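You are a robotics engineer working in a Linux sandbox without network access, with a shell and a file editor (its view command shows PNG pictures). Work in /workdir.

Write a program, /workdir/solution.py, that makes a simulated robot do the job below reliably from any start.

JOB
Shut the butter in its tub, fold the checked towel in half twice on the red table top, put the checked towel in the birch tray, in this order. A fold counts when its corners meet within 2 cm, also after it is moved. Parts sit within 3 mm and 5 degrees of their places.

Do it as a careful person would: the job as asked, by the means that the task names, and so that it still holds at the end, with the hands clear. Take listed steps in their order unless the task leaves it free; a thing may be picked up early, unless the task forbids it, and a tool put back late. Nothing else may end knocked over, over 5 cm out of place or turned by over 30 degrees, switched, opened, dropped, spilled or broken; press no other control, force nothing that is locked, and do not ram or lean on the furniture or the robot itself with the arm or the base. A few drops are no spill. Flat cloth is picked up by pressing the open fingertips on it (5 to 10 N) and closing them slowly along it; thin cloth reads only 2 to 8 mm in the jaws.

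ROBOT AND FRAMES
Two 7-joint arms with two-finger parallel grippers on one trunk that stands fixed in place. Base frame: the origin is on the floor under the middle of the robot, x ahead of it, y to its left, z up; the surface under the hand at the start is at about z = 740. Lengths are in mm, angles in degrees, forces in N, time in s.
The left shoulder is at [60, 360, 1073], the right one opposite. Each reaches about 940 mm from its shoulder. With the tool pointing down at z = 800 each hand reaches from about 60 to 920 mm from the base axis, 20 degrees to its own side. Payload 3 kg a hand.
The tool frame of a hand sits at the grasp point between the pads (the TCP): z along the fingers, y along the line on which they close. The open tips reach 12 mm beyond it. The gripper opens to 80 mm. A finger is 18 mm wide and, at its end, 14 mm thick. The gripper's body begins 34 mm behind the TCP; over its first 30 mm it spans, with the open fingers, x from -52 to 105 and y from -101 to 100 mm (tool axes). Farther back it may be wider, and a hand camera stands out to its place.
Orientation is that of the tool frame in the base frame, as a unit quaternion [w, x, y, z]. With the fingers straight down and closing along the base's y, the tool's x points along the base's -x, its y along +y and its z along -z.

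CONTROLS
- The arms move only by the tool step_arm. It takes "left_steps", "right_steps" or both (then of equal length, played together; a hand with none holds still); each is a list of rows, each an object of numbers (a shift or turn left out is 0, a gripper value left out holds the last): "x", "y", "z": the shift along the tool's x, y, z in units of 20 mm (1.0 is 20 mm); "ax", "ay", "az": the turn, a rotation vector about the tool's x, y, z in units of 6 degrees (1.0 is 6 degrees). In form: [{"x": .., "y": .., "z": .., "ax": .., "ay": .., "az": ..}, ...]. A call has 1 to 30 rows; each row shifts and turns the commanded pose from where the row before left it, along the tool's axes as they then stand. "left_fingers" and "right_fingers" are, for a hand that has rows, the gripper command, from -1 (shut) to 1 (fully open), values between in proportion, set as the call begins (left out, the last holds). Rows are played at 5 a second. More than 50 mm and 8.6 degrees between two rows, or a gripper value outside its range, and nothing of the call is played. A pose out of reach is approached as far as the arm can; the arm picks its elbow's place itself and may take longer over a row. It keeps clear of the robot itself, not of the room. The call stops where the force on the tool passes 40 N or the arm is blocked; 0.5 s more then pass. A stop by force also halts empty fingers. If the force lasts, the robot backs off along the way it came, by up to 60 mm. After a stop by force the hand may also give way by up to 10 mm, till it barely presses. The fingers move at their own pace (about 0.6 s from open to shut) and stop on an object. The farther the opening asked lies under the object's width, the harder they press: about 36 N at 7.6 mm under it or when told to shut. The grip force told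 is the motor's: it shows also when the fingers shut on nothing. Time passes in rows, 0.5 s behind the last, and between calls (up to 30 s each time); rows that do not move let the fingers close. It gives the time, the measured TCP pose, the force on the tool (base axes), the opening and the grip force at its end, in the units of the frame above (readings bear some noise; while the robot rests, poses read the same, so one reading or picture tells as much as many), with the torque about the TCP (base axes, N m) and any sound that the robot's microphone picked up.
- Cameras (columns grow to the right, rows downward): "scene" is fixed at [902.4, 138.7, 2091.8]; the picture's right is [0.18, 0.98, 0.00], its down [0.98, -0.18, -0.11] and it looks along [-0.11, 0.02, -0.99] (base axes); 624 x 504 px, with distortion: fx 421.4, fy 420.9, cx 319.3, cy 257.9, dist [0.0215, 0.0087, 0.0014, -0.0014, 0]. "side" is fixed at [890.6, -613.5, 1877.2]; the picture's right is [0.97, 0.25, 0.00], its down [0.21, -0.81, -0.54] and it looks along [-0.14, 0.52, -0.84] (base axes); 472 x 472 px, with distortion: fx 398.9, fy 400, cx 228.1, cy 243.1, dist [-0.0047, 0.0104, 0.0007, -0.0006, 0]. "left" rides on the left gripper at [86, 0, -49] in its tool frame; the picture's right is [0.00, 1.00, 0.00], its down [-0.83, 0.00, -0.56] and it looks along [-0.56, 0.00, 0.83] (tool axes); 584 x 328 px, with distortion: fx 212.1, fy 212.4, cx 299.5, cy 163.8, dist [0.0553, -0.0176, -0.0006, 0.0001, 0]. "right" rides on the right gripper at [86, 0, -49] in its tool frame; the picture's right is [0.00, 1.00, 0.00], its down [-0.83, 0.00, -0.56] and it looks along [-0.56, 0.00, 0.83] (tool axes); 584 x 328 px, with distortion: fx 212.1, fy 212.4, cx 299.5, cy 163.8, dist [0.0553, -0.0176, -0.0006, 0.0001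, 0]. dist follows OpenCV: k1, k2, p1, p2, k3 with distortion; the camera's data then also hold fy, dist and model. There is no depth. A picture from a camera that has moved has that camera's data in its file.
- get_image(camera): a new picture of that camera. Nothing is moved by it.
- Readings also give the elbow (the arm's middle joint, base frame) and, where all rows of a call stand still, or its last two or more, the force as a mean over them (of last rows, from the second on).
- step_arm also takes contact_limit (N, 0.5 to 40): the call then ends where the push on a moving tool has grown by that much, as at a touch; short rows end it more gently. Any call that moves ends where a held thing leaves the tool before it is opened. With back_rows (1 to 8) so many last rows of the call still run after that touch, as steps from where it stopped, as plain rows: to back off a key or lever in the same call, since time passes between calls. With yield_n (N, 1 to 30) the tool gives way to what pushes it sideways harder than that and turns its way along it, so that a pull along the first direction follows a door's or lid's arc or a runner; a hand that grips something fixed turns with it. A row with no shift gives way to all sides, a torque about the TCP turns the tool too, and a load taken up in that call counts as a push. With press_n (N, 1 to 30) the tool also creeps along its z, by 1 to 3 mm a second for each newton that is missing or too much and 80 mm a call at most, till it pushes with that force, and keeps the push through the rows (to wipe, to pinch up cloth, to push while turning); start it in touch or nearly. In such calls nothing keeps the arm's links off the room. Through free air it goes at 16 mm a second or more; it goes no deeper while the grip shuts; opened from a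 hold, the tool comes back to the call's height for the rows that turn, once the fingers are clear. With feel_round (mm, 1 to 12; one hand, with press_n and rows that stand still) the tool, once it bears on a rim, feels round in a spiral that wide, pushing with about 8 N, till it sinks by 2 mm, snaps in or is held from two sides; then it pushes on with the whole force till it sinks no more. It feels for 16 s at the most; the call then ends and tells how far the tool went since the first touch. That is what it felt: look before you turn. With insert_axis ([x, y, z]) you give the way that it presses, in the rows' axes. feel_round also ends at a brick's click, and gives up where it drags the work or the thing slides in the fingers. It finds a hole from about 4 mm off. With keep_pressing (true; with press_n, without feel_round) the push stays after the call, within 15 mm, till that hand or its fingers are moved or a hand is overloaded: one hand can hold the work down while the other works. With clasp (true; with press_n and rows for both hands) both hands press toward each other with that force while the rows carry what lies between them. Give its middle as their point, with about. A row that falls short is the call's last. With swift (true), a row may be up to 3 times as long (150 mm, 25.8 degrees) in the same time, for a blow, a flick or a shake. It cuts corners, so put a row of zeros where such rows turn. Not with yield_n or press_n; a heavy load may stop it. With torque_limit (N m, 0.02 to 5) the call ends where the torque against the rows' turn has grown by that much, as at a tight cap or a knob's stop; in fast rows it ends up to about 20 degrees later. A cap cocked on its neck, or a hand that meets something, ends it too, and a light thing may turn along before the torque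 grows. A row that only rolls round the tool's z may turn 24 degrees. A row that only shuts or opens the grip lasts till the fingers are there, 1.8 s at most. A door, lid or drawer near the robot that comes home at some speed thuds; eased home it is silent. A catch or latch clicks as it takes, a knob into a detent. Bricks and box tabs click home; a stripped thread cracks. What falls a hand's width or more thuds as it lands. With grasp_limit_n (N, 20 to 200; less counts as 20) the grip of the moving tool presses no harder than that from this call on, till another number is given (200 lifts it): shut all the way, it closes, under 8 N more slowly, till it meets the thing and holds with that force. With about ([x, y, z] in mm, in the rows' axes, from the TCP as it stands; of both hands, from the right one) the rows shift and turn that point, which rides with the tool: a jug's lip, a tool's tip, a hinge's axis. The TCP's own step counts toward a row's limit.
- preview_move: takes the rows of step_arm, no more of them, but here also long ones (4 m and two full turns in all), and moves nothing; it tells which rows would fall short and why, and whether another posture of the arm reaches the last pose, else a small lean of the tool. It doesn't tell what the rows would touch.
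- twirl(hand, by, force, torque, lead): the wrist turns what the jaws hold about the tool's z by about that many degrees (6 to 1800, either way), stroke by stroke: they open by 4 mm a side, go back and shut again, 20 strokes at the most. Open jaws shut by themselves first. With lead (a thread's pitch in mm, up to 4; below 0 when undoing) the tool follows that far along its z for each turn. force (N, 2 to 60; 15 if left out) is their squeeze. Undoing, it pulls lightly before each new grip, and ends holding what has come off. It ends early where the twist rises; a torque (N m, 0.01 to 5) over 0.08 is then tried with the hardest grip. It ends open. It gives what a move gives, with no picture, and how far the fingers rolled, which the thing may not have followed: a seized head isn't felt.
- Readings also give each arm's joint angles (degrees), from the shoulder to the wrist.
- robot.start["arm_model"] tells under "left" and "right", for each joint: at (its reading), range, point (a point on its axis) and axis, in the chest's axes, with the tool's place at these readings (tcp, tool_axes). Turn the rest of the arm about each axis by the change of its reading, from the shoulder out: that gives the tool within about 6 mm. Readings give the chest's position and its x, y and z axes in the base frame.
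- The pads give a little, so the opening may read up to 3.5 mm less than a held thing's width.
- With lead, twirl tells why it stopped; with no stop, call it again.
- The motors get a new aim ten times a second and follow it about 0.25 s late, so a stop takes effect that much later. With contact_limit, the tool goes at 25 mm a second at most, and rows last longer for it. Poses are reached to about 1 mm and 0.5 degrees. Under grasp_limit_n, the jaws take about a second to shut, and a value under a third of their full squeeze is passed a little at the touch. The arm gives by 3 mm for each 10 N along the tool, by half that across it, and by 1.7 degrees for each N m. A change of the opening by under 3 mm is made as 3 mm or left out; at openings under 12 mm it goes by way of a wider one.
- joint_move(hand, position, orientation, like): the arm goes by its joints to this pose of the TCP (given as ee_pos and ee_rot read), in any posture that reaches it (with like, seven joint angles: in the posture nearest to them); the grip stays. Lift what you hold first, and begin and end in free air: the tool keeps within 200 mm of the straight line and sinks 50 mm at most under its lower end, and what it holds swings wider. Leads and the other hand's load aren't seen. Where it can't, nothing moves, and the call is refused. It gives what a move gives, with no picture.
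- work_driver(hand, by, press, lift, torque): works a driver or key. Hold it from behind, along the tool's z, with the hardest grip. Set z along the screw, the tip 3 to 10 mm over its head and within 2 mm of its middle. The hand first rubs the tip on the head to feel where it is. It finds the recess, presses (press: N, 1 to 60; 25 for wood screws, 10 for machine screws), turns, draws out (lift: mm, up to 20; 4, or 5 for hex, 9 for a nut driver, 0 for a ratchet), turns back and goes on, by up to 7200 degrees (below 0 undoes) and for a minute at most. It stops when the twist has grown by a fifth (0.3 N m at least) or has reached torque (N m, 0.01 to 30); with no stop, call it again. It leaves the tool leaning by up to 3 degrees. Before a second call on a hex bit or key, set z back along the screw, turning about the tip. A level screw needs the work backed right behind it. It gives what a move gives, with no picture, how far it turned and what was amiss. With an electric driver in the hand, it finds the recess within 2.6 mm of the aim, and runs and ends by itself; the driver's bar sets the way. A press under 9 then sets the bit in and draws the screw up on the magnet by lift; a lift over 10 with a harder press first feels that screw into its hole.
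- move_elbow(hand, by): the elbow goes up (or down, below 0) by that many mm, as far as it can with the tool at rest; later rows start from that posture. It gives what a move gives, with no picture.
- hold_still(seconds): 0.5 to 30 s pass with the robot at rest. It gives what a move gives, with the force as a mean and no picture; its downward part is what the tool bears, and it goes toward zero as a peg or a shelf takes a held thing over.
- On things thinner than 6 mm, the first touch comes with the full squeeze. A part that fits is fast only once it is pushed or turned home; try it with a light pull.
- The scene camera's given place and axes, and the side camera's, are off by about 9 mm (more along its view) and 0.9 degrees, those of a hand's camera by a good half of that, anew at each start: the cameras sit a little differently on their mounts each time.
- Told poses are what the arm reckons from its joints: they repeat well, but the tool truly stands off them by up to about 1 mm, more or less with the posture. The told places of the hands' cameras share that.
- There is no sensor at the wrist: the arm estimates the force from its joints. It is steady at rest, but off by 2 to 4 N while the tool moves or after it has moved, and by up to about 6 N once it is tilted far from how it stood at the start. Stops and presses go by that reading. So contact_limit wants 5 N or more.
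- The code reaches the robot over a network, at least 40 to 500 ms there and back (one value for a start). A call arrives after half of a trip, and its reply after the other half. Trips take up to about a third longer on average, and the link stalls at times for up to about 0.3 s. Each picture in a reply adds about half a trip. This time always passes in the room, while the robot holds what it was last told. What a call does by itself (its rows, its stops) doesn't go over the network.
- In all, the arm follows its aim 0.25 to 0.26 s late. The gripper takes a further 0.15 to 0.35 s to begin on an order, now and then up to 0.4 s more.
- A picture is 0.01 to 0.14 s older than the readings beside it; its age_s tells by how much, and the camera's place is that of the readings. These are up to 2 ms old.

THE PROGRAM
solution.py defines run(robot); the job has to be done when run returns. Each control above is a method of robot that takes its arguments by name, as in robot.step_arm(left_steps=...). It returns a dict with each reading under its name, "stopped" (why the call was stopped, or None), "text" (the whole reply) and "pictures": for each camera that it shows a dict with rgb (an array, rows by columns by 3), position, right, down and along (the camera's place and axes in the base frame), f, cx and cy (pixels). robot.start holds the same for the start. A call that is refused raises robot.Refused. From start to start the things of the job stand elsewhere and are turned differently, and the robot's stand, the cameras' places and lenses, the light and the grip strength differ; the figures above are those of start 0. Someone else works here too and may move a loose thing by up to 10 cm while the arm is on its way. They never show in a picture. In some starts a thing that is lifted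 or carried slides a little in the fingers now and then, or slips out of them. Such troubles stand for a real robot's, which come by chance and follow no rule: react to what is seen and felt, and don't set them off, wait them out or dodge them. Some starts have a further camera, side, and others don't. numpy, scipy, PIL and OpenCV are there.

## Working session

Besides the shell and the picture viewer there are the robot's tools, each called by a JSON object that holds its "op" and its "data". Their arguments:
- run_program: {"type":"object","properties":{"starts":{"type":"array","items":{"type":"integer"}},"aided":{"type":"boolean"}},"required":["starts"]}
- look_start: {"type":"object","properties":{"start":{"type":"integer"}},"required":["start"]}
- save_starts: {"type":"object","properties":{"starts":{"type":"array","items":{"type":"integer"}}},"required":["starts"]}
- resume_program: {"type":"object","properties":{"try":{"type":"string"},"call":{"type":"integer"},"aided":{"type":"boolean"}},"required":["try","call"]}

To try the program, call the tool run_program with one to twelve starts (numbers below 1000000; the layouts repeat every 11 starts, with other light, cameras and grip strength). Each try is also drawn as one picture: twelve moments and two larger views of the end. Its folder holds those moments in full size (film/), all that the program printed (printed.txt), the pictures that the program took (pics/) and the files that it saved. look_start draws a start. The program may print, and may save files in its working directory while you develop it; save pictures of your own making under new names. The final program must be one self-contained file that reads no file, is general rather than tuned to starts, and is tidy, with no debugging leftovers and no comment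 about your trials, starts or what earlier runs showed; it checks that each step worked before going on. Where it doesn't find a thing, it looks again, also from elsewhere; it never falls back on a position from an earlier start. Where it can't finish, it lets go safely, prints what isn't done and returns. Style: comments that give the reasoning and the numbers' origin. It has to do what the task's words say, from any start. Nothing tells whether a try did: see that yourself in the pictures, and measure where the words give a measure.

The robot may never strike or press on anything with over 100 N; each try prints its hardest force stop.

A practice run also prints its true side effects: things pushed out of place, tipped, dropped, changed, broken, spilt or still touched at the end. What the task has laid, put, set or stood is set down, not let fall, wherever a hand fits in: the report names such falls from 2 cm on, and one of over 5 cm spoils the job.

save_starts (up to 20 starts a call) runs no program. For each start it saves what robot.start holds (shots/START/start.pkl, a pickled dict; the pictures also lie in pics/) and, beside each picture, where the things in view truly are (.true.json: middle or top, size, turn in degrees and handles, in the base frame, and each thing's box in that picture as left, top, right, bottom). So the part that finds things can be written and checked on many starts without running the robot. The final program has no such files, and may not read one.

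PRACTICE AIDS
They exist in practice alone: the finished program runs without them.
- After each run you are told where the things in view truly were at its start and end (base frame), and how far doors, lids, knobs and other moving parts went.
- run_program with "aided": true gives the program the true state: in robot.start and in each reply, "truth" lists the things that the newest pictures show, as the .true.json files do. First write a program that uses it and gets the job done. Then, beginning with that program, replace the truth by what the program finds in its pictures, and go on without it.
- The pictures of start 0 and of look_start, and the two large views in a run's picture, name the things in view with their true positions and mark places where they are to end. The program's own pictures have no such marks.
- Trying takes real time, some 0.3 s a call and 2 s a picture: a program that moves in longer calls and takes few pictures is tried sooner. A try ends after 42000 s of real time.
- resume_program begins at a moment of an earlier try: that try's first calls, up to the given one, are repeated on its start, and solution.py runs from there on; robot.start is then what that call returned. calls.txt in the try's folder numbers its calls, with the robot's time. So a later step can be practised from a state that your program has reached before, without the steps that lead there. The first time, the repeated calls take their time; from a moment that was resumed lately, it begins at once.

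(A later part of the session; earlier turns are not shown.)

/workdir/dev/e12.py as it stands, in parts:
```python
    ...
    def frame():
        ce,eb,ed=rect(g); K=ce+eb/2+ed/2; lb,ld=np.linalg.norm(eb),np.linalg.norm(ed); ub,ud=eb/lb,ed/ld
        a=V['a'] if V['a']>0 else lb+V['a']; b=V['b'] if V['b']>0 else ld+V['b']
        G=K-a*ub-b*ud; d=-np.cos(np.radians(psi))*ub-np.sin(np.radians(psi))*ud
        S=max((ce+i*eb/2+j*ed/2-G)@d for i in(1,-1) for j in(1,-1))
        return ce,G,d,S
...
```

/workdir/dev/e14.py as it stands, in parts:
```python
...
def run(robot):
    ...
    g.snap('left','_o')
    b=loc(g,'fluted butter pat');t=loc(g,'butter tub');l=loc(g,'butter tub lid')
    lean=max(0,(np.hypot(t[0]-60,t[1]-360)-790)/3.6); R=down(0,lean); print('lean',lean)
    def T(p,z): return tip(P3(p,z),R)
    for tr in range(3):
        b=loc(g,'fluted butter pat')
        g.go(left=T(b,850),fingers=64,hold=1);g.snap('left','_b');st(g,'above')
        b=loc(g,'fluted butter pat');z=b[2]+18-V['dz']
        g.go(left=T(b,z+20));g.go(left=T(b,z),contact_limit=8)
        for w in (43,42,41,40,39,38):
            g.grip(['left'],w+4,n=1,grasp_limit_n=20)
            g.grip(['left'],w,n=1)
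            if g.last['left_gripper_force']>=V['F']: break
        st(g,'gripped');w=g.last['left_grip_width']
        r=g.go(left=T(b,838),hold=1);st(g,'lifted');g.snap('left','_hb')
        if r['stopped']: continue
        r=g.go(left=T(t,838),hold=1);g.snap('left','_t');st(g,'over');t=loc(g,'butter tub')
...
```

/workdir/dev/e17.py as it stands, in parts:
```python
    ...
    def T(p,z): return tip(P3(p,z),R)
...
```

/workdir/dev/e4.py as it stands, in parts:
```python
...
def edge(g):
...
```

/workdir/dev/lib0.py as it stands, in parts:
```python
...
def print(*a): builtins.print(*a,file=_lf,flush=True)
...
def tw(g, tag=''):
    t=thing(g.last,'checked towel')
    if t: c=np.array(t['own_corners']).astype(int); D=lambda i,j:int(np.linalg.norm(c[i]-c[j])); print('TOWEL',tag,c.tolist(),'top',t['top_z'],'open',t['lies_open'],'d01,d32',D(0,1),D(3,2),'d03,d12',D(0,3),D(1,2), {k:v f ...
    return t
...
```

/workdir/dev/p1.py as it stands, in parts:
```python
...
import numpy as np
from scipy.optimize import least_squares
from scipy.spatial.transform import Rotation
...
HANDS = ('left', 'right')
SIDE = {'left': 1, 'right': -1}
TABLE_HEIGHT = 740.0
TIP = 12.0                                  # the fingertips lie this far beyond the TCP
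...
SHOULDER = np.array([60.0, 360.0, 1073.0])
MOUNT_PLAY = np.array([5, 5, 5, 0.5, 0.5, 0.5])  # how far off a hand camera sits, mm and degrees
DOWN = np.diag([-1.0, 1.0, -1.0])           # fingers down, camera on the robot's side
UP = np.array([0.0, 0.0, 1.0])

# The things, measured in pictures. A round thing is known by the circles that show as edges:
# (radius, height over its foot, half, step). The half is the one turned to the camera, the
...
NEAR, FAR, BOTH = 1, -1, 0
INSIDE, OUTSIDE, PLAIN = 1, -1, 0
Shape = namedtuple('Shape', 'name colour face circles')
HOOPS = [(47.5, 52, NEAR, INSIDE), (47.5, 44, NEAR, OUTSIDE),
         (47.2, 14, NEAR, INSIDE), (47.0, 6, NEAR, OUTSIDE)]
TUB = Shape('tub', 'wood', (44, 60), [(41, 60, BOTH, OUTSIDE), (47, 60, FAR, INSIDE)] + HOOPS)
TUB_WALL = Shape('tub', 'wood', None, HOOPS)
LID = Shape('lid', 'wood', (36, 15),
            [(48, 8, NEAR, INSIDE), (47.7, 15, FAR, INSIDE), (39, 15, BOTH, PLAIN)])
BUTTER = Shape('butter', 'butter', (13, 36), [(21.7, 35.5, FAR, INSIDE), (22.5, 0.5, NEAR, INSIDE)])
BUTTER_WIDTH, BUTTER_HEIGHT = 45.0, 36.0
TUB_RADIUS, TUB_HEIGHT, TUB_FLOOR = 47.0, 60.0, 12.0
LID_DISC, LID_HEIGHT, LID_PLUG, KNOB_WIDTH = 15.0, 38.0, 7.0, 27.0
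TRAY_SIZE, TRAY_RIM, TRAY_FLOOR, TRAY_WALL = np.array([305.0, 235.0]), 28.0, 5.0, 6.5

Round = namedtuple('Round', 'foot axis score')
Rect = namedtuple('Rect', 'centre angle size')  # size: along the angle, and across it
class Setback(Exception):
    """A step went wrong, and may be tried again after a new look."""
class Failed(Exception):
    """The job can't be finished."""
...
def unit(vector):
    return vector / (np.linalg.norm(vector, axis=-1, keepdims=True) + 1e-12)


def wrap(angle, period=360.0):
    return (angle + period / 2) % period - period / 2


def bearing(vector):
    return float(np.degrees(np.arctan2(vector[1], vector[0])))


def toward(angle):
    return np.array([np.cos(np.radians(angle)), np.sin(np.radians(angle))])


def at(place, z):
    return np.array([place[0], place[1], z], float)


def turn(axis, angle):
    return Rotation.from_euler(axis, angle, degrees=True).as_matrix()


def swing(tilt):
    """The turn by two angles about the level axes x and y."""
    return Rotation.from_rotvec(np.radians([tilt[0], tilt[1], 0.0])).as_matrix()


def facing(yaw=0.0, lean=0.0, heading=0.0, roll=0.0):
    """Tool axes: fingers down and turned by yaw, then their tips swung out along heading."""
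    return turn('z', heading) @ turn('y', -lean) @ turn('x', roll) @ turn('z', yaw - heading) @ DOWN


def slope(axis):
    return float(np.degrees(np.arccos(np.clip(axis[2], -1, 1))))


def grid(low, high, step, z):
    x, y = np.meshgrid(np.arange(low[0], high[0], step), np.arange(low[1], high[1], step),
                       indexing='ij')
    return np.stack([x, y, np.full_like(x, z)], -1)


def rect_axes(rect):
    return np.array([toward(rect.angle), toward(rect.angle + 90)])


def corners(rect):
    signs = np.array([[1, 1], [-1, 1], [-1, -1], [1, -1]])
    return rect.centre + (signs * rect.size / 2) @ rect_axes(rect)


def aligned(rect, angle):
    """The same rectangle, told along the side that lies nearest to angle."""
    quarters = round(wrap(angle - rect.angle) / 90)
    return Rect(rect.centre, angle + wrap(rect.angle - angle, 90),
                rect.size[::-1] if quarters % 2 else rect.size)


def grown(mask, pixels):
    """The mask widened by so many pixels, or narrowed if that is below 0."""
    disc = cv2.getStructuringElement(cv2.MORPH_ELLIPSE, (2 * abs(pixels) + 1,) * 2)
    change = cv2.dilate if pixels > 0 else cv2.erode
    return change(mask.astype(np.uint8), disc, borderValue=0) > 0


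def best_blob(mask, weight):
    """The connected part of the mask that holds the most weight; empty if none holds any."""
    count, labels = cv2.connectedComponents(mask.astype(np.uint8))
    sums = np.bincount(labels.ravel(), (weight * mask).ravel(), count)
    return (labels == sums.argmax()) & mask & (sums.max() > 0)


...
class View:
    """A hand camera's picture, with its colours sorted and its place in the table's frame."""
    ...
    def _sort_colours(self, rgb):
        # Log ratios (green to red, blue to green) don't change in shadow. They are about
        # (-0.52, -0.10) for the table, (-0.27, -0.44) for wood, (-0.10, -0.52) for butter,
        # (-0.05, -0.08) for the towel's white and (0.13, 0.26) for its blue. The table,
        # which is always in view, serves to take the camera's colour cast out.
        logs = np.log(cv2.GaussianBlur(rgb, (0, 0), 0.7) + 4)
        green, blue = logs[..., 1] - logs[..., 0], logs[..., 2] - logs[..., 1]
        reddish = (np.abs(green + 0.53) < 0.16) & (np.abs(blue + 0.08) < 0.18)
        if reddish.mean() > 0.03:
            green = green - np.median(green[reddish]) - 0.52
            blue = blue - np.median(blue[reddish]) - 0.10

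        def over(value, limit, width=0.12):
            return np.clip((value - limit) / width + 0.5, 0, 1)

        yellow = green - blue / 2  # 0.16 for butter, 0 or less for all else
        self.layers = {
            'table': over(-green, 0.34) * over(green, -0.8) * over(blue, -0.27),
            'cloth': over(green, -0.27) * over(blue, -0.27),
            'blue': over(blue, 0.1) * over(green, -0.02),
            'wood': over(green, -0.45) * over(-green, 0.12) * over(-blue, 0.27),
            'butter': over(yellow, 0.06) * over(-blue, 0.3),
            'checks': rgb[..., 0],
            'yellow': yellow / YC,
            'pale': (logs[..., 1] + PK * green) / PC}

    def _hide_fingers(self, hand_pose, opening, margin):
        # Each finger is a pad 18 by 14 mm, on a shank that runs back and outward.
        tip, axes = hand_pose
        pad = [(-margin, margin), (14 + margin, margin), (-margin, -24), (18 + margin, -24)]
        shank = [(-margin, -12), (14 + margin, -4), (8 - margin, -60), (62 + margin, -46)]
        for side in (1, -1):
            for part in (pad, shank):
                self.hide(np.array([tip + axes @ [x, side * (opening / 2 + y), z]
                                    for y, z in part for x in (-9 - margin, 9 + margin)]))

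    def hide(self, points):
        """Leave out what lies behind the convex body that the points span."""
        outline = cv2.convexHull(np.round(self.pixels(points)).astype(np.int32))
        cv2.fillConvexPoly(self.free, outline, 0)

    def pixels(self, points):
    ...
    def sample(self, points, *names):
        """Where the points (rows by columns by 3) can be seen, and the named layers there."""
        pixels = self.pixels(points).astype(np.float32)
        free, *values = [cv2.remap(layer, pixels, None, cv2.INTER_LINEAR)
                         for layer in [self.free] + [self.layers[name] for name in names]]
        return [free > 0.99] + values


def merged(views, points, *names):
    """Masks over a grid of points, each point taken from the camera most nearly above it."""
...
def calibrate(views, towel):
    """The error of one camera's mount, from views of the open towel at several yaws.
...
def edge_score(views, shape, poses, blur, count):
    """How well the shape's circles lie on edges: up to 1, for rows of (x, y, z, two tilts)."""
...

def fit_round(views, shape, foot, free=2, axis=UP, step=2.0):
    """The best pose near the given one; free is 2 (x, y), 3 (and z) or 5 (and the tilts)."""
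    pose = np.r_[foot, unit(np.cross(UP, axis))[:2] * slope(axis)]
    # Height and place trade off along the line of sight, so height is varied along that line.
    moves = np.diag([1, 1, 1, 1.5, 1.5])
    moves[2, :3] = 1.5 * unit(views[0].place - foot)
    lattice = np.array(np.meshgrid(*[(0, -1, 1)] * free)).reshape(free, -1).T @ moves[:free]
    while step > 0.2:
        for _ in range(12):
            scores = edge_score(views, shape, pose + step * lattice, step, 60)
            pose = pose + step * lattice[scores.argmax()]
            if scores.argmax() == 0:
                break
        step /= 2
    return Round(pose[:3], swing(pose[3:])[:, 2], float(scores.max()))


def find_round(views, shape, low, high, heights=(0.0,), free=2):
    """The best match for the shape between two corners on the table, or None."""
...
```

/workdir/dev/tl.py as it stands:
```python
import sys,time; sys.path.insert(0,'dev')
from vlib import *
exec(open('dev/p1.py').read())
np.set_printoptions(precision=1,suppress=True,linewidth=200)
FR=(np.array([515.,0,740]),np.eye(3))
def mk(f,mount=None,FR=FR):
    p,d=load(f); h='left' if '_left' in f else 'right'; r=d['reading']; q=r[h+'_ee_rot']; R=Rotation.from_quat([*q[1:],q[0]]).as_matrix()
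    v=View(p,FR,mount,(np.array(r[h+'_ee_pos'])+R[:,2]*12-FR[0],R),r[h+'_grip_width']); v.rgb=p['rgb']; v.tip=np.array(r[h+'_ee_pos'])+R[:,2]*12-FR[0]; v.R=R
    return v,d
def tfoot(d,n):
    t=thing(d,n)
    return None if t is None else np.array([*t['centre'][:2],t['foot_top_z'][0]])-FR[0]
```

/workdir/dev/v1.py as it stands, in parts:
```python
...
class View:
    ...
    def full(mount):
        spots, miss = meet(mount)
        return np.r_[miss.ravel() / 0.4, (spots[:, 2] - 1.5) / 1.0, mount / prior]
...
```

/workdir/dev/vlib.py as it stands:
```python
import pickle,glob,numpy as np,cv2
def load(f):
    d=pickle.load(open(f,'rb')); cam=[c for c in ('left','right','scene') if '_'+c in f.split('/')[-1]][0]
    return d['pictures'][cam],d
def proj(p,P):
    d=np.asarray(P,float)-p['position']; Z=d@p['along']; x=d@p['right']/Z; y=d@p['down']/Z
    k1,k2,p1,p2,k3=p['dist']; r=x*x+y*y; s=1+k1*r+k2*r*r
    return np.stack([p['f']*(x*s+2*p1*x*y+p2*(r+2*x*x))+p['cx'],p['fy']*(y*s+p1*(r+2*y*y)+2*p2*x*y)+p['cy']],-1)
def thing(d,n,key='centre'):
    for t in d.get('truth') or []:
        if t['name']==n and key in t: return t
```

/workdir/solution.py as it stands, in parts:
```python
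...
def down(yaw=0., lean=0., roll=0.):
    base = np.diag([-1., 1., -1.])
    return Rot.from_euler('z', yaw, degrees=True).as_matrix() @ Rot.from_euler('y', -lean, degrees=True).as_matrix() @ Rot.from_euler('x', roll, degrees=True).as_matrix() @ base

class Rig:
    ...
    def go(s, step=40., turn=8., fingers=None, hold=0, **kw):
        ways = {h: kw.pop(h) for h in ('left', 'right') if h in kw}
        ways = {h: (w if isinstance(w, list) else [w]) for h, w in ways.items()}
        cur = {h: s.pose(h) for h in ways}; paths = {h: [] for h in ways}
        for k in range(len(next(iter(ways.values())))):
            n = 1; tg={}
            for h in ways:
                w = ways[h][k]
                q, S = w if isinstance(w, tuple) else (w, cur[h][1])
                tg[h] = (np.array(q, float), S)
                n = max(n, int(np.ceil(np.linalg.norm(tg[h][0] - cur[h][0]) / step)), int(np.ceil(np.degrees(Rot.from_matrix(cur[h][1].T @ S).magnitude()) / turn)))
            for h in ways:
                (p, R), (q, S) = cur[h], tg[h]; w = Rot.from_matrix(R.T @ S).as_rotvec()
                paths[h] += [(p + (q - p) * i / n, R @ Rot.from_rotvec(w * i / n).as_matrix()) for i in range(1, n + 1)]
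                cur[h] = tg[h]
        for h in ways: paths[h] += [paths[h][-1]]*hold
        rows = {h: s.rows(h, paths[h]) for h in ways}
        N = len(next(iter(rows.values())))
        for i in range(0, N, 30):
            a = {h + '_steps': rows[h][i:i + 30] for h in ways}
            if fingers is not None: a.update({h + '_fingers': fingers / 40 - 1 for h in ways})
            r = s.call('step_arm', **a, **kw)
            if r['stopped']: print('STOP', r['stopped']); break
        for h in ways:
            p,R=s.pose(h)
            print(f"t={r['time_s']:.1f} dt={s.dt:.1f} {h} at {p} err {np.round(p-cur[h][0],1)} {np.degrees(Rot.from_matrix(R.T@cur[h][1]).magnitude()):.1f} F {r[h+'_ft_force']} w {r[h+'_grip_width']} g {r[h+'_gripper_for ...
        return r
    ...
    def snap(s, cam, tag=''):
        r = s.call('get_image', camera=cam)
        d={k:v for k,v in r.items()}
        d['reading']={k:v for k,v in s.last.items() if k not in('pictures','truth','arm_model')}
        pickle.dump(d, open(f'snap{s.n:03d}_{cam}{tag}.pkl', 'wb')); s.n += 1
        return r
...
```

View /workdir/dev/m.png

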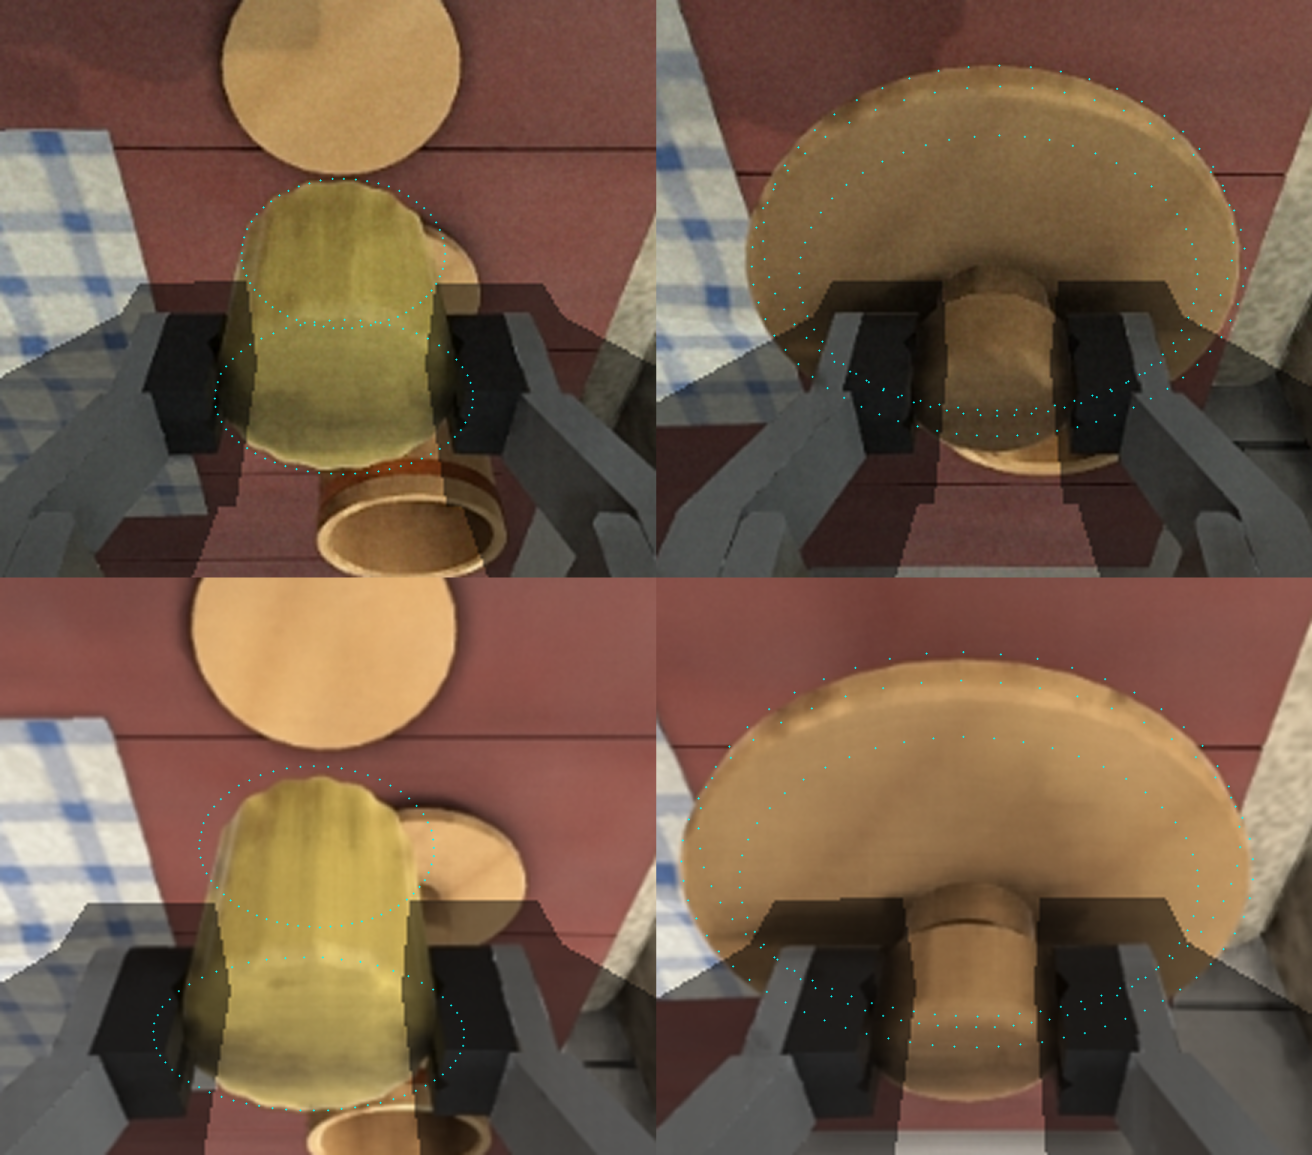

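```bash
cd /workdir; python3 - <<'EOF'
s=open('dev/p1.py').read()
s=s.replace("yellow / YC","yellow / 0.25").replace("(logs[..., 1] + PK * green) / PC","(logs[..., 1] + 1.5 * green) / 0.7")
s=s.replace("""        yellow = green - blue / 2  # 0.16 for butter, 0 or less for all else
        self.layers = {
            'table': over(-green, 0.34) * over(green, -0.8) * over(blue, -0.27),
""","""        yellow = green - blue / 2  # 0.16 for butter, 0 or less for all else
        table = over(-green, 0.34) * over(green, -0.8) * over(blue, -0.27)
        # The first six run from 0 to 1. The last two step by about 1 at a thing's edge.
        self.layers = {
            'table': table,
            'room': 1 - table,
""")
s=s.replace("""            'checks': rgb[..., 0],
            'yellow'""","""            'checks': rgb[..., 0],
            'yellow'""")
s=s.replace("""HOOPS = [(47.5, 52, NEAR, INSIDE), (47.5, 44, NEAR, OUTSIDE),
         (47.2, 14, NEAR, INSIDE), (47.0, 6, NEAR, OUTSIDE)]
TUB = Shape('tub', 'wood', (44, 60), [(41, 60, BOTH, OUTSIDE), (47, 60, FAR, INSIDE)] + HOOPS)
TUB_WALL = Shape('tub', 'wood', None, HOOPS)
""","""TUB = Shape('tub', 'wood', (44, 60),  # the rim, then two dark hoops
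            [(41, 60, BOTH, OUTSIDE), (47, 60, FAR, INSIDE),
             (47.5, 52, NEAR, INSIDE), (47.5, 44, NEAR, OUTSIDE),
             (47.2, 14, NEAR, INSIDE), (47.0, 6, NEAR, OUTSIDE)])
""")
s=s.replace("""BUTTER = Shape(""","""HELD_LID = LID._replace(face=None, circles=LID.circles[:1])  # the knob hides the far half
BUTTER = Shape(""")
s=s.replace("from scipy.optimize import","from scipy.ndimage import uniform_filter1d\nfrom scipy.optimize import")
s=s.replace("""def slope(axis):
    return float(np.degrees(np.arccos(np.clip(axis[2], -1, 1))))
""","""def slope(axis):
    return float(np.degrees(np.arccos(np.clip(axis[2], -1, 1))))


def tilt_of(axis):
    \"\"\"The two angles of the swing that takes the vertical to this axis.\"\"\"
    return unit(np.cross(UP, axis))[:2] * slope(axis)


def apart(one, other):
    \"\"\"The distance between two places, seen from above.\"\"\"
    return float(np.linalg.norm(np.subtract(one[:2], other[:2])))
""")
s=s.replace("pose = np.r_[foot, unit(np.cross(UP, axis))[:2] * slope(axis)]","pose = np.r_[foot, 0.0, 0.0]").replace("def fit_round(views, shape, foot, free=2, axis=UP, step=2.0):","def fit_round(views, shape, foot, free=2, step=2.0):")
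s=s.replace("""def aligned(rect, angle):""","""def margin(rect, points):
    \"\"\"How far inside the rectangle each point lies; below 0 outside it.\"\"\"
    return (rect.size / 2 - np.abs((points[..., :2] - rect.centre) @ rect_axes(rect).T)).min(-1)


def enclosing(points):
    centre, size, angle = cv2.minAreaRect(points[:, :2].astype(np.float32))
    return Rect(np.array(centre), angle, np.array(size))


def aligned(rect, angle):""")
s=s.replace("opening, margin):","opening, play):").replace("(-margin, margin), (14 + margin, margin), (-margin, -24), (18 + margin, -24)","(-play, play), (14 + play, play), (-play, -24), (18 + play, -24)").replace("(-margin, -12), (14 + margin, -4), (8 - margin, -60), (62 + margin, -46)","(-play, -12), (14 + play, -4), (8 - play, -60), (62 + play, -46)").replace("(-9 - margin, 9 + margin)","(-9 - play, 9 + play)")
s+='''

# ---------------------------------------------------------------------------- rectangles

def border(views, rect, height, colour, grounds, reach):
    """Where the colour meets its ground near the rectangle: rows of (x, y, side, trust)."""
    half = 8  # samples; a border needs 8 mm of each colour, as colours blur over 2 to 3 pixels
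    across = np.arange(-reach - 8, reach + 8.1, 0.5)
    found = [np.zeros((0, 4))]
    for side in range(4):
        depth, length = np.roll(rect.size, side)
        normal, tangent = toward(rect.angle + 90 * side), toward(rect.angle + 90 * side + 90)
        along = np.arange(8 - length / 2, max(length / 2 - 8, 1), 4.0)
        lines = rect.centre + along[:, None, None] * tangent + np.outer(depth / 2 + across, normal)
        on_side = []
        for view in views:
            # A camera outside of this side sees the thing's foot against the table, else its top.
            outside = (view.place[:2] - rect.centre) @ normal - depth / 2
            points = np.dstack([lines, np.full(lines.shape[:2], 0.0 if outside > 0 else height)])
            free, inner, *outer = view.sample(points, colour, *grounds)
            inner, outer = (uniform_filter1d(layer * free, 2 * half) for layer in (inner, sum(outer)))
            steps = inner[:, :-2 * half] * outer[:, 2 * half:]
            trust = 1 / np.hypot(1, (height / 2 + 2) * outside / view.place[2])
            on_side += [(*line[step.argmax() + half], side, trust)
                        for line, step in zip(lines, steps) if step.max() > 0.6]
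        if len(on_side) > len(along) / 5:
            found.append(on_side)
    return np.vstack(found)


def fit_rect(views, guess, size, height, colour, grounds, reach=15):
    """The rectangle through a thing's border, and how far the border strays from it.

    Where only one of two opposite sides shows, the given size places the other.
    """
    rect = guess
    for reach in (reach, max(reach // 2, 12)):
        found = border(views, rect, height, colour, grounds, reach)
        sides = found[:, 2].astype(int)
        if len(set(sides % 2)) < 2:
            return None, np.inf

        def gaps(p):
            normals = toward(p[2] + 90 * sides).T
            return ((found[:, :2] - p[:2]) * normals).sum(1) - p[3:][sides % 2] / 2

        p = least_squares(lambda p: np.r_[gaps(p) * found[:, 3], 0.2 * (p[3:] - size)],
                          np.r_[rect.centre, rect.angle, rect.size], loss='soft_l1').x
        rect = Rect(p[:2], p[2], p[3:])
    return rect, float(np.percentile(np.abs(gaps(p) * found[:, 3]), 95))


def find_table(views):
    """The red top, roughly, in the base frame; and the barest spot on it within easy reach."""
    points = grid((250, -900), (1400, 900), 5.0, 0.0)
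    red = merged(views, points, 'table')[0]
    top = best_blob(grown(grown(red, 2), -2), 1)  # closed over the joints between its boards
    if top.sum() < 4000:  # a tenth of a square metre
        raise Setback("the red table top isn't to be seen")
    room = cv2.distanceTransform(top.astype(np.uint8), cv2.DIST_L2, 5)
    room[(points[..., 0] > 780) | (np.abs(points[..., 1]) > 450)] = 0
    return aligned(enclosing(points[top]), 0), points.reshape(-1, 3)[room.argmax()]


def table_grid(table, step, z):
    points = grid(corners(table).min(0), corners(table).max(0), step, z)
    return points, margin(table, points) > 5


def find_towel(views, table, angle):
    """The rectangle round as much of the towel as lies on the table, or None."""
    points, on_table = table_grid(table, 3.0, 2.0)
    cloth, blue = merged(views, points, 'cloth', 'blue')
    towel = best_blob(grown(grown(cloth & on_table, -2), 2), blue)
    return aligned(enclosing(points[towel]), angle) if towel.sum() > 1000 else None


def find_tray(views, table):
    """The tray, told along its length, or None. It may be partly hidden or filled."""
    step = 5.0
    points, on_table = table_grid(table, step, TRAY_RIM / 2)
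    wood, red = merged(views, points, 'wood', 'table') & on_table
    stencil = grid((-225, -225), (226, 226), step, 0)
    best, guess = 500, None  # cells; the tub's lid and the board score under 300
    for angle in range(-90, 90, 4):
        inside = margin(Rect(np.zeros(2), angle, TRAY_SIZE), stencil)
        kernel = np.sign(inside) * (np.abs(inside - 5) < 35)
        scores = cv2.filter2D(wood - red.astype(float), -1, kernel, borderType=cv2.BORDER_CONSTANT)
        if scores.max() > best:
            best = scores.max()
            guess = Rect(points.reshape(-1, 3)[scores.argmax(), :2], angle, TRAY_SIZE)
    if guess is None:
        return None
    tray, stray = fit_rect(views, guess, TRAY_SIZE, TRAY_RIM, 'wood', ['table'], 20)
    return tray if stray < 6 and np.abs(tray.size - TRAY_SIZE).max() < 15 else None
'''
open('dev/p1.py','w').write(s)
EOF
cat > dev/t6.py <<'EOF'
exec(open('dev/tl.py').read())
M=pickle.load(open('dev/mounts.pkl','rb'))
B=(np.array([0,0,740.]),np.eye(3))
for d in sorted(glob.glob('runs/015_*')):
    s=d[-2:]; t0=time.process_time()
    fs={h:sorted(glob.glob(d+f'/snap*_{h}_c.pkl')) for h in HANDS}
    v0=[mk(fs[h][0],None,B)[0] for h in HANDS]
    t,spot=find_table(v0); tw=find_towel(v0,t,0)
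    vs=[mk(f,M[s,h],B)[0] for h in HANDS for f in fs[h]]
    t1,_=find_table(vs); t2,st=fit_rect(vs,t1,t1.size,0,'table',['room'],30)
    print(s,'rough',t.centre,round(t.angle,1),t.size,spot[:2],'towel',tw.centre,tw.size,'| table near',round(t2.centre[0]-t2.size[0]/2,1),t2.centre,round(t2.angle,2),t2.size,round(st,1))
    v2=[vs[0],vs[5]]; g=find_towel(v2,t2,0); r,st=fit_rect(v2,g,g.size,2,'cloth',['table','wood'])
    c=np.array(thing(mk(fs['left'][0])[1],'checked towel')['own_corners'])[:,:2]
    v,dd=mk(glob.glob(d+'/snap*_right_o.pkl')[0],M[s,'right'],B); tr=find_tray([v],t2); T=thing(dd,'birch tray','top')
    print('   towel',r.centre-c.mean(0),round(r.angle,1),r.size,round(st,1),'true',np.linalg.norm(c[1]-c[0]+c[2]-c[3]).round()/2,np.linalg.norm(c[3]-c[0]+c[2]-c[1]).round()/2,'tray',tr and (tr.centre-T['top'][:2],round(wrap(tr.angle-T['yaw']-90,180),1),tr.size),round(time.process_time()-t0,1))
EOF
sed -i 's/def mk(f,mount=None,FR=FR):/def mk(f,mount=None,FR=FR):/' dev/tl.py; python3 dev/t6.py
```

```text
12 rough [812.5 -60. ] 0.0 [ 615. 1010.] [ 580. -450.] towel [777.2  -4.7] [310.1 461.2] | table near 510.8 [820.  -54.4] -0.06 [ 618.4 1006.4] 1.8
   towel [1.3 0.9] 0.8 [306.5 458.1] 2.6 true 303.0 456.5 tray (array([2.2, 2.1]), np.float64(-0.1), array([304.2, 235.8])) 0.7
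20 rough [830.3 -45.5] 1.4 [ 638.7 1018.7] [ 585. -260.] towel [782.5  -4.9] [321.8 456.4] | table near 511.2 [819.6 -55.2] 0.21 [ 616.9 1007.8] 2.4
   towel [ 3.1 -0.3] 0.7 [307.5 458.9] 3.1 true 303.0 456.5 tray (array([4.6, 0.9]), np.float64(-0.9), array([303.4, 235. ])) 0.8
21 rough [820.  -62.5] 0.0 [ 620. 1015.] [570. 245.] towel [780.  -9.] [312. 456.] | table near 354.3 [741.8 -68.4] -0.64 [ 775. 1040.] 1.4
   towel [2.4 0.1] 0.5 [309.4 460.5] 3.1 true 303.0 456.5 tray (array([0.1, 0.5]), np.float64(-0.6), array([304.9, 235. ])) 0.6
22 rough [822.5 -65. ] 0.0 [ 635. 1030.] [ 585. -280.] towel [783.9  -5.8] [317.1 458.7] | table near 384.8 [757.3 -53.8] 0.1 [ 744.9 1006.5] 1.5
   towel [1.8 1.2] 1.0 [307.9 457.3] 3.1 true 303.0 456.5 tray (array([3.6, 2.8]), np.float64(-0.2), array([302.9, 236.4])) 0.7
24 rough [816.1 -67.6] 0.6 [ 617.9 1011.2] [ 565. -205.] towel [776.5  -7.8] [309. 453.] | table near 510.2 [819.  -55.2] 0.13 [ 617.5 1010.7] 2.2
   towel [1.9 0.7] 0.9 [308.  462.5] 3.4 true 303.0 456.5 tray (array([ 0.1, -1. ]), np.float64(-0.2), array([304.6, 237.5])) 0.7
25 rough [817.9 -63.9] 0.3 [ 628.8 1025.6] [ 570. -250.] towel [781.1  -8.5] [315. 450.] | table near 394.3 [760.3 -55. ] -0.28 [ 731.8 1007.9] 1.5
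   towel [1.5 0.3] 0.7 [307.7 459. ] 2.9 true 303.0 456.5 tray (array([0.2, 0.7]), np.float64(-0.1), array([304.3, 237.3])) 0.7
26 rough [817.9 -59.4] 0.7 [ 624.4 1006.1] [570. 260.] towel [775.3 -11.1] [309.1 462.2] | table near 389.5 [759.4 -55. ] 0.25 [ 739.8 1009.5] 0.9
   towel [2.2 0.5] 1.1 [307.4 460.2] 2.7 true 303.0 456.5 tray (array([3. , 0.3]), np.float64(-0.2), array([303.6, 236.7])) 0.8
27 rough [825. -45.] 0.0 [ 640. 1030.] [570. 275.] towel [782.5  -0.5] [321. 471.] | table near 442.6 [785.  -55.7] 0.36 [ 684.7 1010.7] 1.1
   towel [1.1 0.4] 1.1 [306.8 462.1] 2.4 true 303.0 456.5 tray (array([ 3.1, -0.6]), np.float64(-0.2), array([304. , 236.9])) 0.7
28 rough [825. -60.] 0.0 [ 630. 1010.] [ 570. -180.] towel [785.   -6.4] [315.3 464.4] | table near 510.2 [818.3 -54.4] -0.26 [ 616.2 1007.8] 1.5
   towel [2.2 0.4] 0.6 [308.3 462.2] 3.1 true 303.0 456.5 tray (array([-1.5, -0.6]), np.float64(-0.3), array([302.5, 235. ])) 0.7
29 rough [815.  -67.5] 0.0 [ 620. 1045.] [575. 385.] towel [779.5  -0.5] [309. 459.] | table near 510.1 [819.5 -55.8] 0.39 [ 618.7 1009.1] 2.2
   towel [ 0.6 -0. ] 1.0 [304.8 459.8] 2.6 true 303.0 456.5 tray (array([ 4.5, -0.4]), np.float64(0.0), array([304.9, 237.7])) 0.8
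30 rough [817.5 -55. ] 0.0 [ 615. 1000.] [ 565. -200.] towel [778.   -5.7] [307.6 457.4] | table near 510.2 [818.6 -54.3] 0.07 [ 616.8 1004.9] 1.5
   towel [-0.6  0.5] 0.9 [303.7 457.7] 2.6 true 303.0 456.5 tray (array([0.5, 1.6]), np.float64(0.4), array([302.4, 235.7])) 0.8
34 rough [825.  -67.5] 0.0 [ 630. 1035.] [ 585. -450.] towel [784.5  -7.5] [315. 453.] | table near 355.8 [742.9 -56.7] 0.34 [ 774.1 1009.3] 1.0
   towel [2.2 0.2] 1.0 [307.8 458.8] 2.9 true 303.0 456.5 tray (array([3.4, 1.5]), np.float64(0.4), array([305.3, 238.5])) 1.0
```

```bash
cd /workdir; grep -o '"name": "[^"]*"' shots/0/pics/*scene*.true.json | sort | uniq | head -30; python3 - <<'EOF'
import json,glob
for t in json.load(open(glob.glob('/workdir/shots/0/pics/*scene*.true.json')[0])) if isinstance(json.load(open(glob.glob('/workdir/shots/0/pics/*scene*.true.json')[0])),list) else json.load(open(glob.glob('/workdir/shots/0/pics/*scene*.true.json')[0]))['things']:
    if 'table' in t['name']: print(t)
EOF
cat > dev/t5.py <<'EOF'
exec(open('dev/tl.py').read())
M=pickle.load(open('dev/mounts.pkl','rb'))
B=(np.array([0,0,740.]),np.eye(3))
s='21';d='runs/015_start21';ims=[]
for k in (2,3,4):
    f=sorted(glob.glob(d+'/snap*_left_c.pkl'))[k]; v,_=mk(f,M[s,'left'],B); im=v.rgb[...,::-1].copy()
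    for y in range(-555,446,10):
        p=v.pixels(np.array([515.,y,0])); cv2.circle(im,(int(round(p[0])),int(round(p[1]))),0,(255,255,0),-1)
    m=(v.layers['table']*v.free*255).astype(np.uint8)
    ims.append(np.vstack([im,np.dstack([m]*3)]))
cv2.imwrite('dev/m.png',np.hstack(ims))
EOF
python3 dev/t5.py
```

```text
"name": "birch tray"
"name": "butter tub lid"
"name": "butter tub"
"name": "checked towel"
"name": "fluted butter pat"
"name": "red table top"
{'name': 'red table top', 'top': [820.0, -55.0, 740.0], 'size': [1000.0, 610.0], 'yaw': -90.0}
```

View /workdir/dev/m.png

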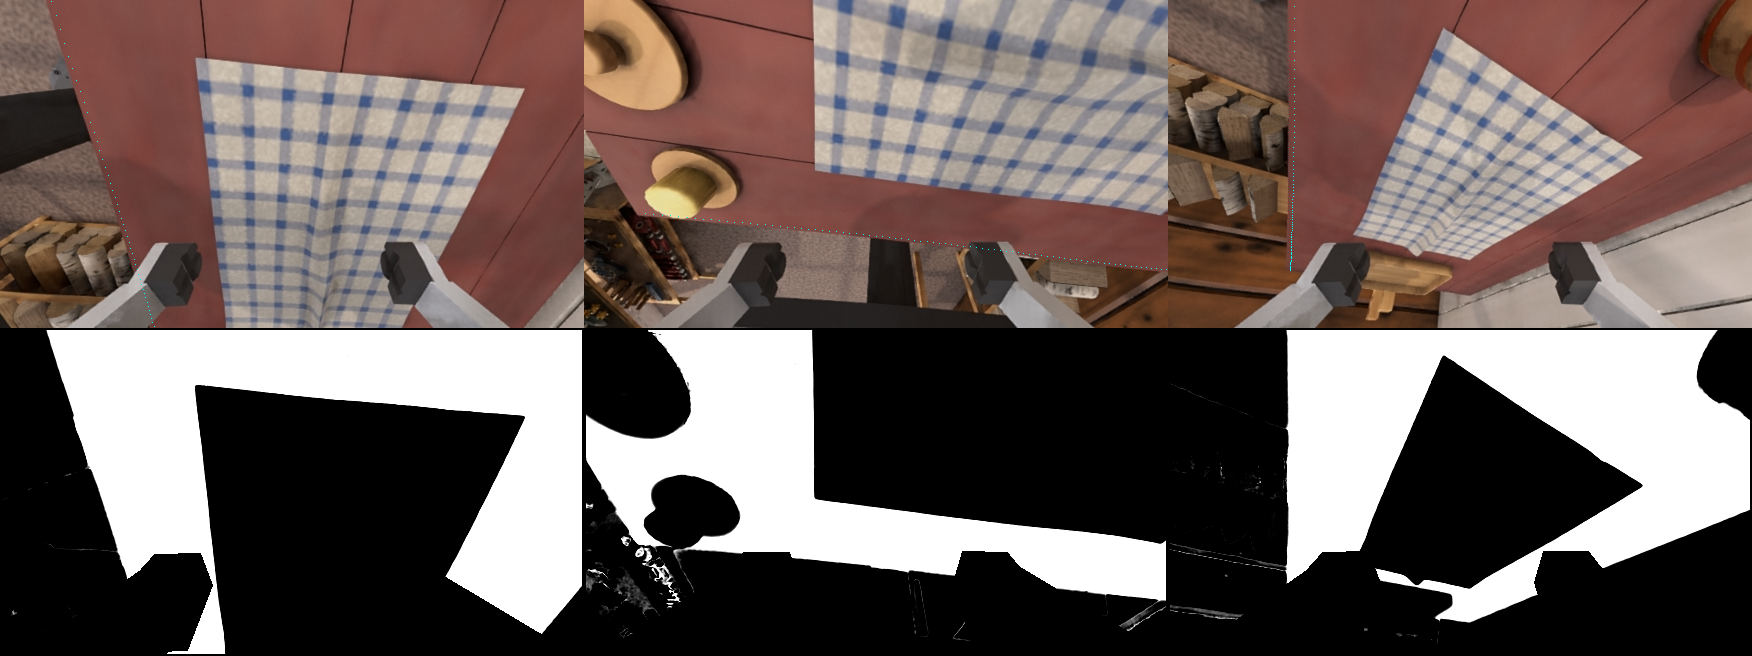

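```bash
cd /workdir; python3 - <<'EOF'
s=open('dev/p1.py').read()
s=s.replace("""    top = best_blob(grown(grown(red, 2), -2), 1)  # closed over the joints between its boards
""","""    # Closed over the joints between its boards, then rid of small red things behind its edges.
    top = best_blob(grown(grown(grown(red, 1), -5), 4), 1)
""")
open('dev/p1.py','w').write(s)
EOF
python3 dev/t6.py | grep -o "table near.*"
cat > dev/p2.py <<'EOF'


# ---------------------------------------------------------------------------- arms

class Arms:
    """The two hands: their poses in the table's frame, their moves and their cameras."""

    def __init__(self, robot):
        self.robot, self.reading = robot, robot.start
        self.frame = UP * TABLE_HEIGHT, np.eye(3)
        self.mounts = dict.fromkeys(HANDS)
        self.load = None

    def pose(self, hand):
        origin, axes = self.frame
        tool = Rotation.from_quat(np.roll(self.reading[f'{hand}_ee_rot'], -1)).as_matrix()
        return (self.reading[f'{hand}_ee_pos'] + TIP * tool[:, 2] - origin) @ axes, axes.T @ tool

    def tip(self, hand):
        return self.pose(hand)[0]

    def opening(self, hand):
        return self.reading[f'{hand}_grip_width']

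    def squeeze(self, hand):
        return self.reading[f'{hand}_gripper_force']

    def shoulder(self, hand):
        origin, axes = self.frame
        return (SHOULDER * [1, SIDE[hand], 1] - origin) @ axes

    def lean_for(self, hand, place):
        """The lean, and its heading, that bring a place on the table within reach."""
        line = (np.asarray(place[:2]) - self.shoulder(hand)[:2])
        return max(0.0, (np.linalg.norm(line) - REACH) / REACH_PER_DEGREE), bearing(line)

    def reaching(self, hand, place, yaw=0.0):
        """The pose at a place with the fingers as nearly upright as the arm allows."""
        return place, facing(yaw, *self.lean_for(hand, place))

    def look(self, *hands):
        return [View(self.robot.get_image(camera=hand)['pictures'][hand], self.frame,
                     self.mounts[hand], self.pose(hand), self.opening(hand)) for hand in hands]

    def _play(self, rows, opening, **options):
        for hand in rows:
            options[f'{hand}_steps'] = rows[hand]
            if opening is not None:
                options[f'{hand}_fingers'] = float(np.clip(opening / 40 - 1, -1, 1))
        self.reading = self.robot.step_arm(**options)
        return self.reading['stopped']

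    def stay(self, hands, rows, opening=None, **options):
        """Let rows pass at rest, while the fingers move or the tools press down."""
        self._play({hand: [{}] * rows for hand in hands}, opening, **options)

    def _paths(self, ways, step, turning):
        """Poses in even steps along the ways, the hands keeping time with each other."""
        def numbers(hand, pose):
            # Yaw is counted from the middle of the wrist's range, so no turn runs into its stop.
            tilt, middle = tilt_of(-pose[1][:, 2]), -55 * SIDE[hand]
            yaw = bearing(-(swing(tilt).T @ pose[1])[:, 0])
            return np.r_[pose[0], tilt, middle + wrap(yaw - middle)]

        marks = np.array([[numbers(hand, pose) for pose in [self.pose(hand)] + way]
                          for hand, way in ways.items()]).swapaxes(0, 1)
        path = [marks[0]]
        for start, end in zip(marks, marks[1:]):
            change = end - start
            shifts = np.linalg.norm(change[:, :3], axis=1) / step
            turns = (np.linalg.norm(change[:, 3:5], axis=1) + np.abs(change[:, 5])) / turning
            path += list(np.linspace(start, end, int(max(*shifts, *turns)) + 2)[1:])
        path.append(path[-1])  # a row at rest, so that a picture taken next is a still one
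        return {hand: [(p[k, :3], swing(p[k, 3:5]) @ facing(p[k, 5])) for p in path]
                for k, hand in enumerate(ways)}

    @staticmethod
    def _row(start, end):
        shift = (end[0] - start[0] - TIP * (end[1] - start[1])[:, 2]) @ start[1] / 20
        twist = np.degrees(Rotation.from_matrix(start[1].T @ end[1]).as_rotvec()) / 6
        return dict(zip(('x', 'y', 'z', 'ax', 'ay', 'az'), map(float, [*shift, *twist])))

    def go(self, ways, opening=None, step=40.0, turning=8.0, **options):
        """Move hands together, each through its list of poses. True if a touch ended it."""
        paths = self._paths(ways, step, turning)
        rows = {hand: list(map(self._row, path, path[1:])) for hand, path in paths.items()}
        lead = next(iter(ways))
        for first in range(0, len(rows[lead]), 30):
            stop = self._play({hand: rows[hand][first:first + 30] for hand in ways},
                              opening, **options)
            if not stop:
                continue
            if 'left the tool' not in stop:
                if 'contact_limit' in options:
                    return True
                raise Setback(f'a move was stopped: {stop}')
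            # A light grip can seem lost when it isn't; then the rest of the way is gone on with.
            self.check_load()
            gaps = [np.linalg.norm(tip - self.tip(lead)) for tip, _ in paths[lead][:-1]]
            rest = {hand: path[np.argmin(gaps) + 1:] for hand, path in paths.items()}
            return self.go(rest, opening, step, turning, **options)
        return False

    def move(self, hand, *poses, **options):
        return self.go({hand: list(poses)}, **options)

    def settle(self, hand, pose, **options):
        """Go to a pose exactly. The first move after a touch ends some mm off, the next doesn't."""
        for _ in range(3):
            self.move(hand, pose, **options)
            miss = np.linalg.norm(self.tip(hand) - pose[0])
            if miss < 1.2:
                break
        if miss > 4:
            raise Setback(f'the {hand} hand fell {miss:.0f} mm short of its place')

    def lower(self, hand, place, axes):
        """Go on slowly, and stop at a touch. The force reading wanders by up to 4 N."""
        return self.move(hand, (place, axes), contact_limit=6)

    def rise(self, hands, z, **options):
        """Lift the hands straight up, to this height at least."""
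        self.go({hand: [(at(self.tip(hand), max(z, self.tip(hand)[2])), self.pose(hand)[1])]
                 for hand in hands}, **options)

    def check_load(self):
        if self.load and not self.load.is_held():
            name, self.load = self.load.name, None
            raise Setback(f'the {name} slipped out of the fingers')
EOF
cat > dev/p3.py <<'EOF'


# ---------------------------------------------------------------------------- the scene

def park(arms, *hands):
    """Lift hands out of the way, each to its own side."""
    arms.rise(hands, CLEAR)
    arms.go({hand: [(np.array([110, 320 * SIDE[hand], LOOKOUT]), facing(-45 * SIDE[hand]))]
             for hand in hands})


def survey(arms):
    """Find the table, adjust the cameras, and move the frame to the table's near edge."""
    arms.frame = UP * TABLE_HEIGHT, np.eye(3)
    arms.mounts = dict.fromkeys(HANDS)

    def look_from(middle, x, y, z, yaw, lean):
        arms.go({hand: [(at(middle, z) + [x, side * y, 0], facing(-side * yaw, lean, -side * yaw))]
                 for hand, side in SIDE.items()}, opening=80)
        return arms.look(*HANDS)

    # The hands begin in the middle of their reach, and then try nearer and to each side.
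    for middle in ((640, 0), (500, 0), (600, 200), (600, -200)):
        views = look_from(middle, 0, 190, LOOKOUT, 0, -8)
        table, bare = find_table(views)
        towel = table and find_towel(views, table, 0)
        if towel:
            break
    else:
        raise Setback("the red table top and the towel aren't to be seen")

    # The top's height is only told roughly, so it is felt.
    hand = 'left' if bare[1] > 0 else 'right'
    arms.move(hand, (at(bare, CLEAR), DOWN), (at(bare, 35), DOWN), opening=0)
    arms.stay([hand], 25, press_n=5)
    arms.frame = UP * (TABLE_HEIGHT + arms.tip(hand)[2] - FELT_TOP), np.eye(3)
    arms.rise([hand], LOOKOUT)

    # From high and low and turned all ways, so that each of the mount's six errors shows.
    middle = np.clip(towel.centre, (600, -150), (790, 150))
    pairs = [look_from(middle, *place) for place in (
        (-140, 190, LOOKOUT, 0, -8), (-80, 160, 150, 0, 0), (-60, 150, 150, 85, -10),
        (-80, 160, 150, 170, 0), (-120, 200, 180, 60, 12))]
    for hand, views in zip(HANDS, zip(*pairs)):
        arms.mounts[hand] = calibrate(views, towel)

    views = [view for pair in pairs for view in pair]
    table = find_table(views)[0] or table
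    table, stray = fit_rect(views, table, table.size, 0, 'table', ['room'], 40)
    if stray > 6:
        raise Setback("the table's edges can't be made out")
    axes = turn('z', table.angle)
    centre = at(table.centre, 0) @ axes
    arms.frame = arms.frame[0] + axes[:, 0] * (centre[0] - table.size[0] / 2), axes
    return Rect(np.array([table.size[0] / 2, centre[1]]), 0.0, table.size)


def overviews(arms):
    """Pairs of (hand, view) from over each half of the table, then from other places."""
    for x, y, yaw in ((125, 300, 0), (30, 170, 0), (230, 340, 60), (230, 200, 140)):
        arms.rise(HANDS, CLEAR)
        arms.go({hand: [(np.array([x, side * y, LOOKOUT]), facing(-side * yaw))]
                 for hand, side in SIDE.items()}, opening=80)
        for hand in HANDS:
            yield arms.look(hand)[0]


def hand_for(place):
    return 'left' if place[1] > 0 else 'right'


def pull_nearer(arms, hand, hook, z, distance):
    """Hook the shut fingers inside an open vessel, and slide it toward the shoulder."""
    _, axes = arms.reaching(hand, at(hook, z))
    end = hook + distance * unit(arms.shoulder(hand)[:2] - hook)
    arms.settle(hand, (at(hook, CLEAR), axes), opening=0)
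    if not arms.lower(hand, at(hook, z), axes):
        arms.move(hand, (at(end, z), axes), (at(end + 8 * unit(hook - end), z), axes), step=8)
    arms.rise([hand], CLEAR)


# ---------------------------------------------------------------------------- butter and lid

class Dairy:
    """Puts the butter in the tub and the lid on it, with the hand on the tub's side."""

    def __init__(self, arms, table):
        self.arms, self.table = arms, table
        self.hand = self.tub = None

    # -- looking

    def locate(self, shape, heights, free):
        """Search the table for a thing, and measure it from close above."""
        low, high = corners(self.table).min(0), corners(self.table).max(0)
        for view in overviews(self.arms):
            rough = find_round([view], shape, low, high, heights)
            if rough and rough.score > shape.sure:
                self.hand = self.hand or hand_for(rough.foot)
                thing = self.inspect(shape, rough.foot, free)
                if thing:
                    return thing
        raise Setback(f"the {shape.name} isn't to be seen")

    def inspect(self, shape, foot, free):
        """Measure a thing from beside and from above it, which gives its height too."""
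        arms, hand = self.arms, self.hand
        z = max(foot[2] + 100, TUB_HEIGHT + 80 if shape is TUB else CLEAR)
        arms.rise([hand], CLEAR)
        views = []
        for aside in (-70 * SIDE[hand], 0):
            arms.move(hand, arms.reaching(hand, at(foot, z) + [0, aside, 0]), opening=66)
            views += arms.look(hand)
        thing = find_round(views, shape, foot[:2] - 40, foot[:2] + 40, [foot[2]], free)
        # It must show at that place in both pictures, or it was moved between them.
        if thing and all(match(view, shape, thing) > shape.sure for view in views):
            return thing
        return None

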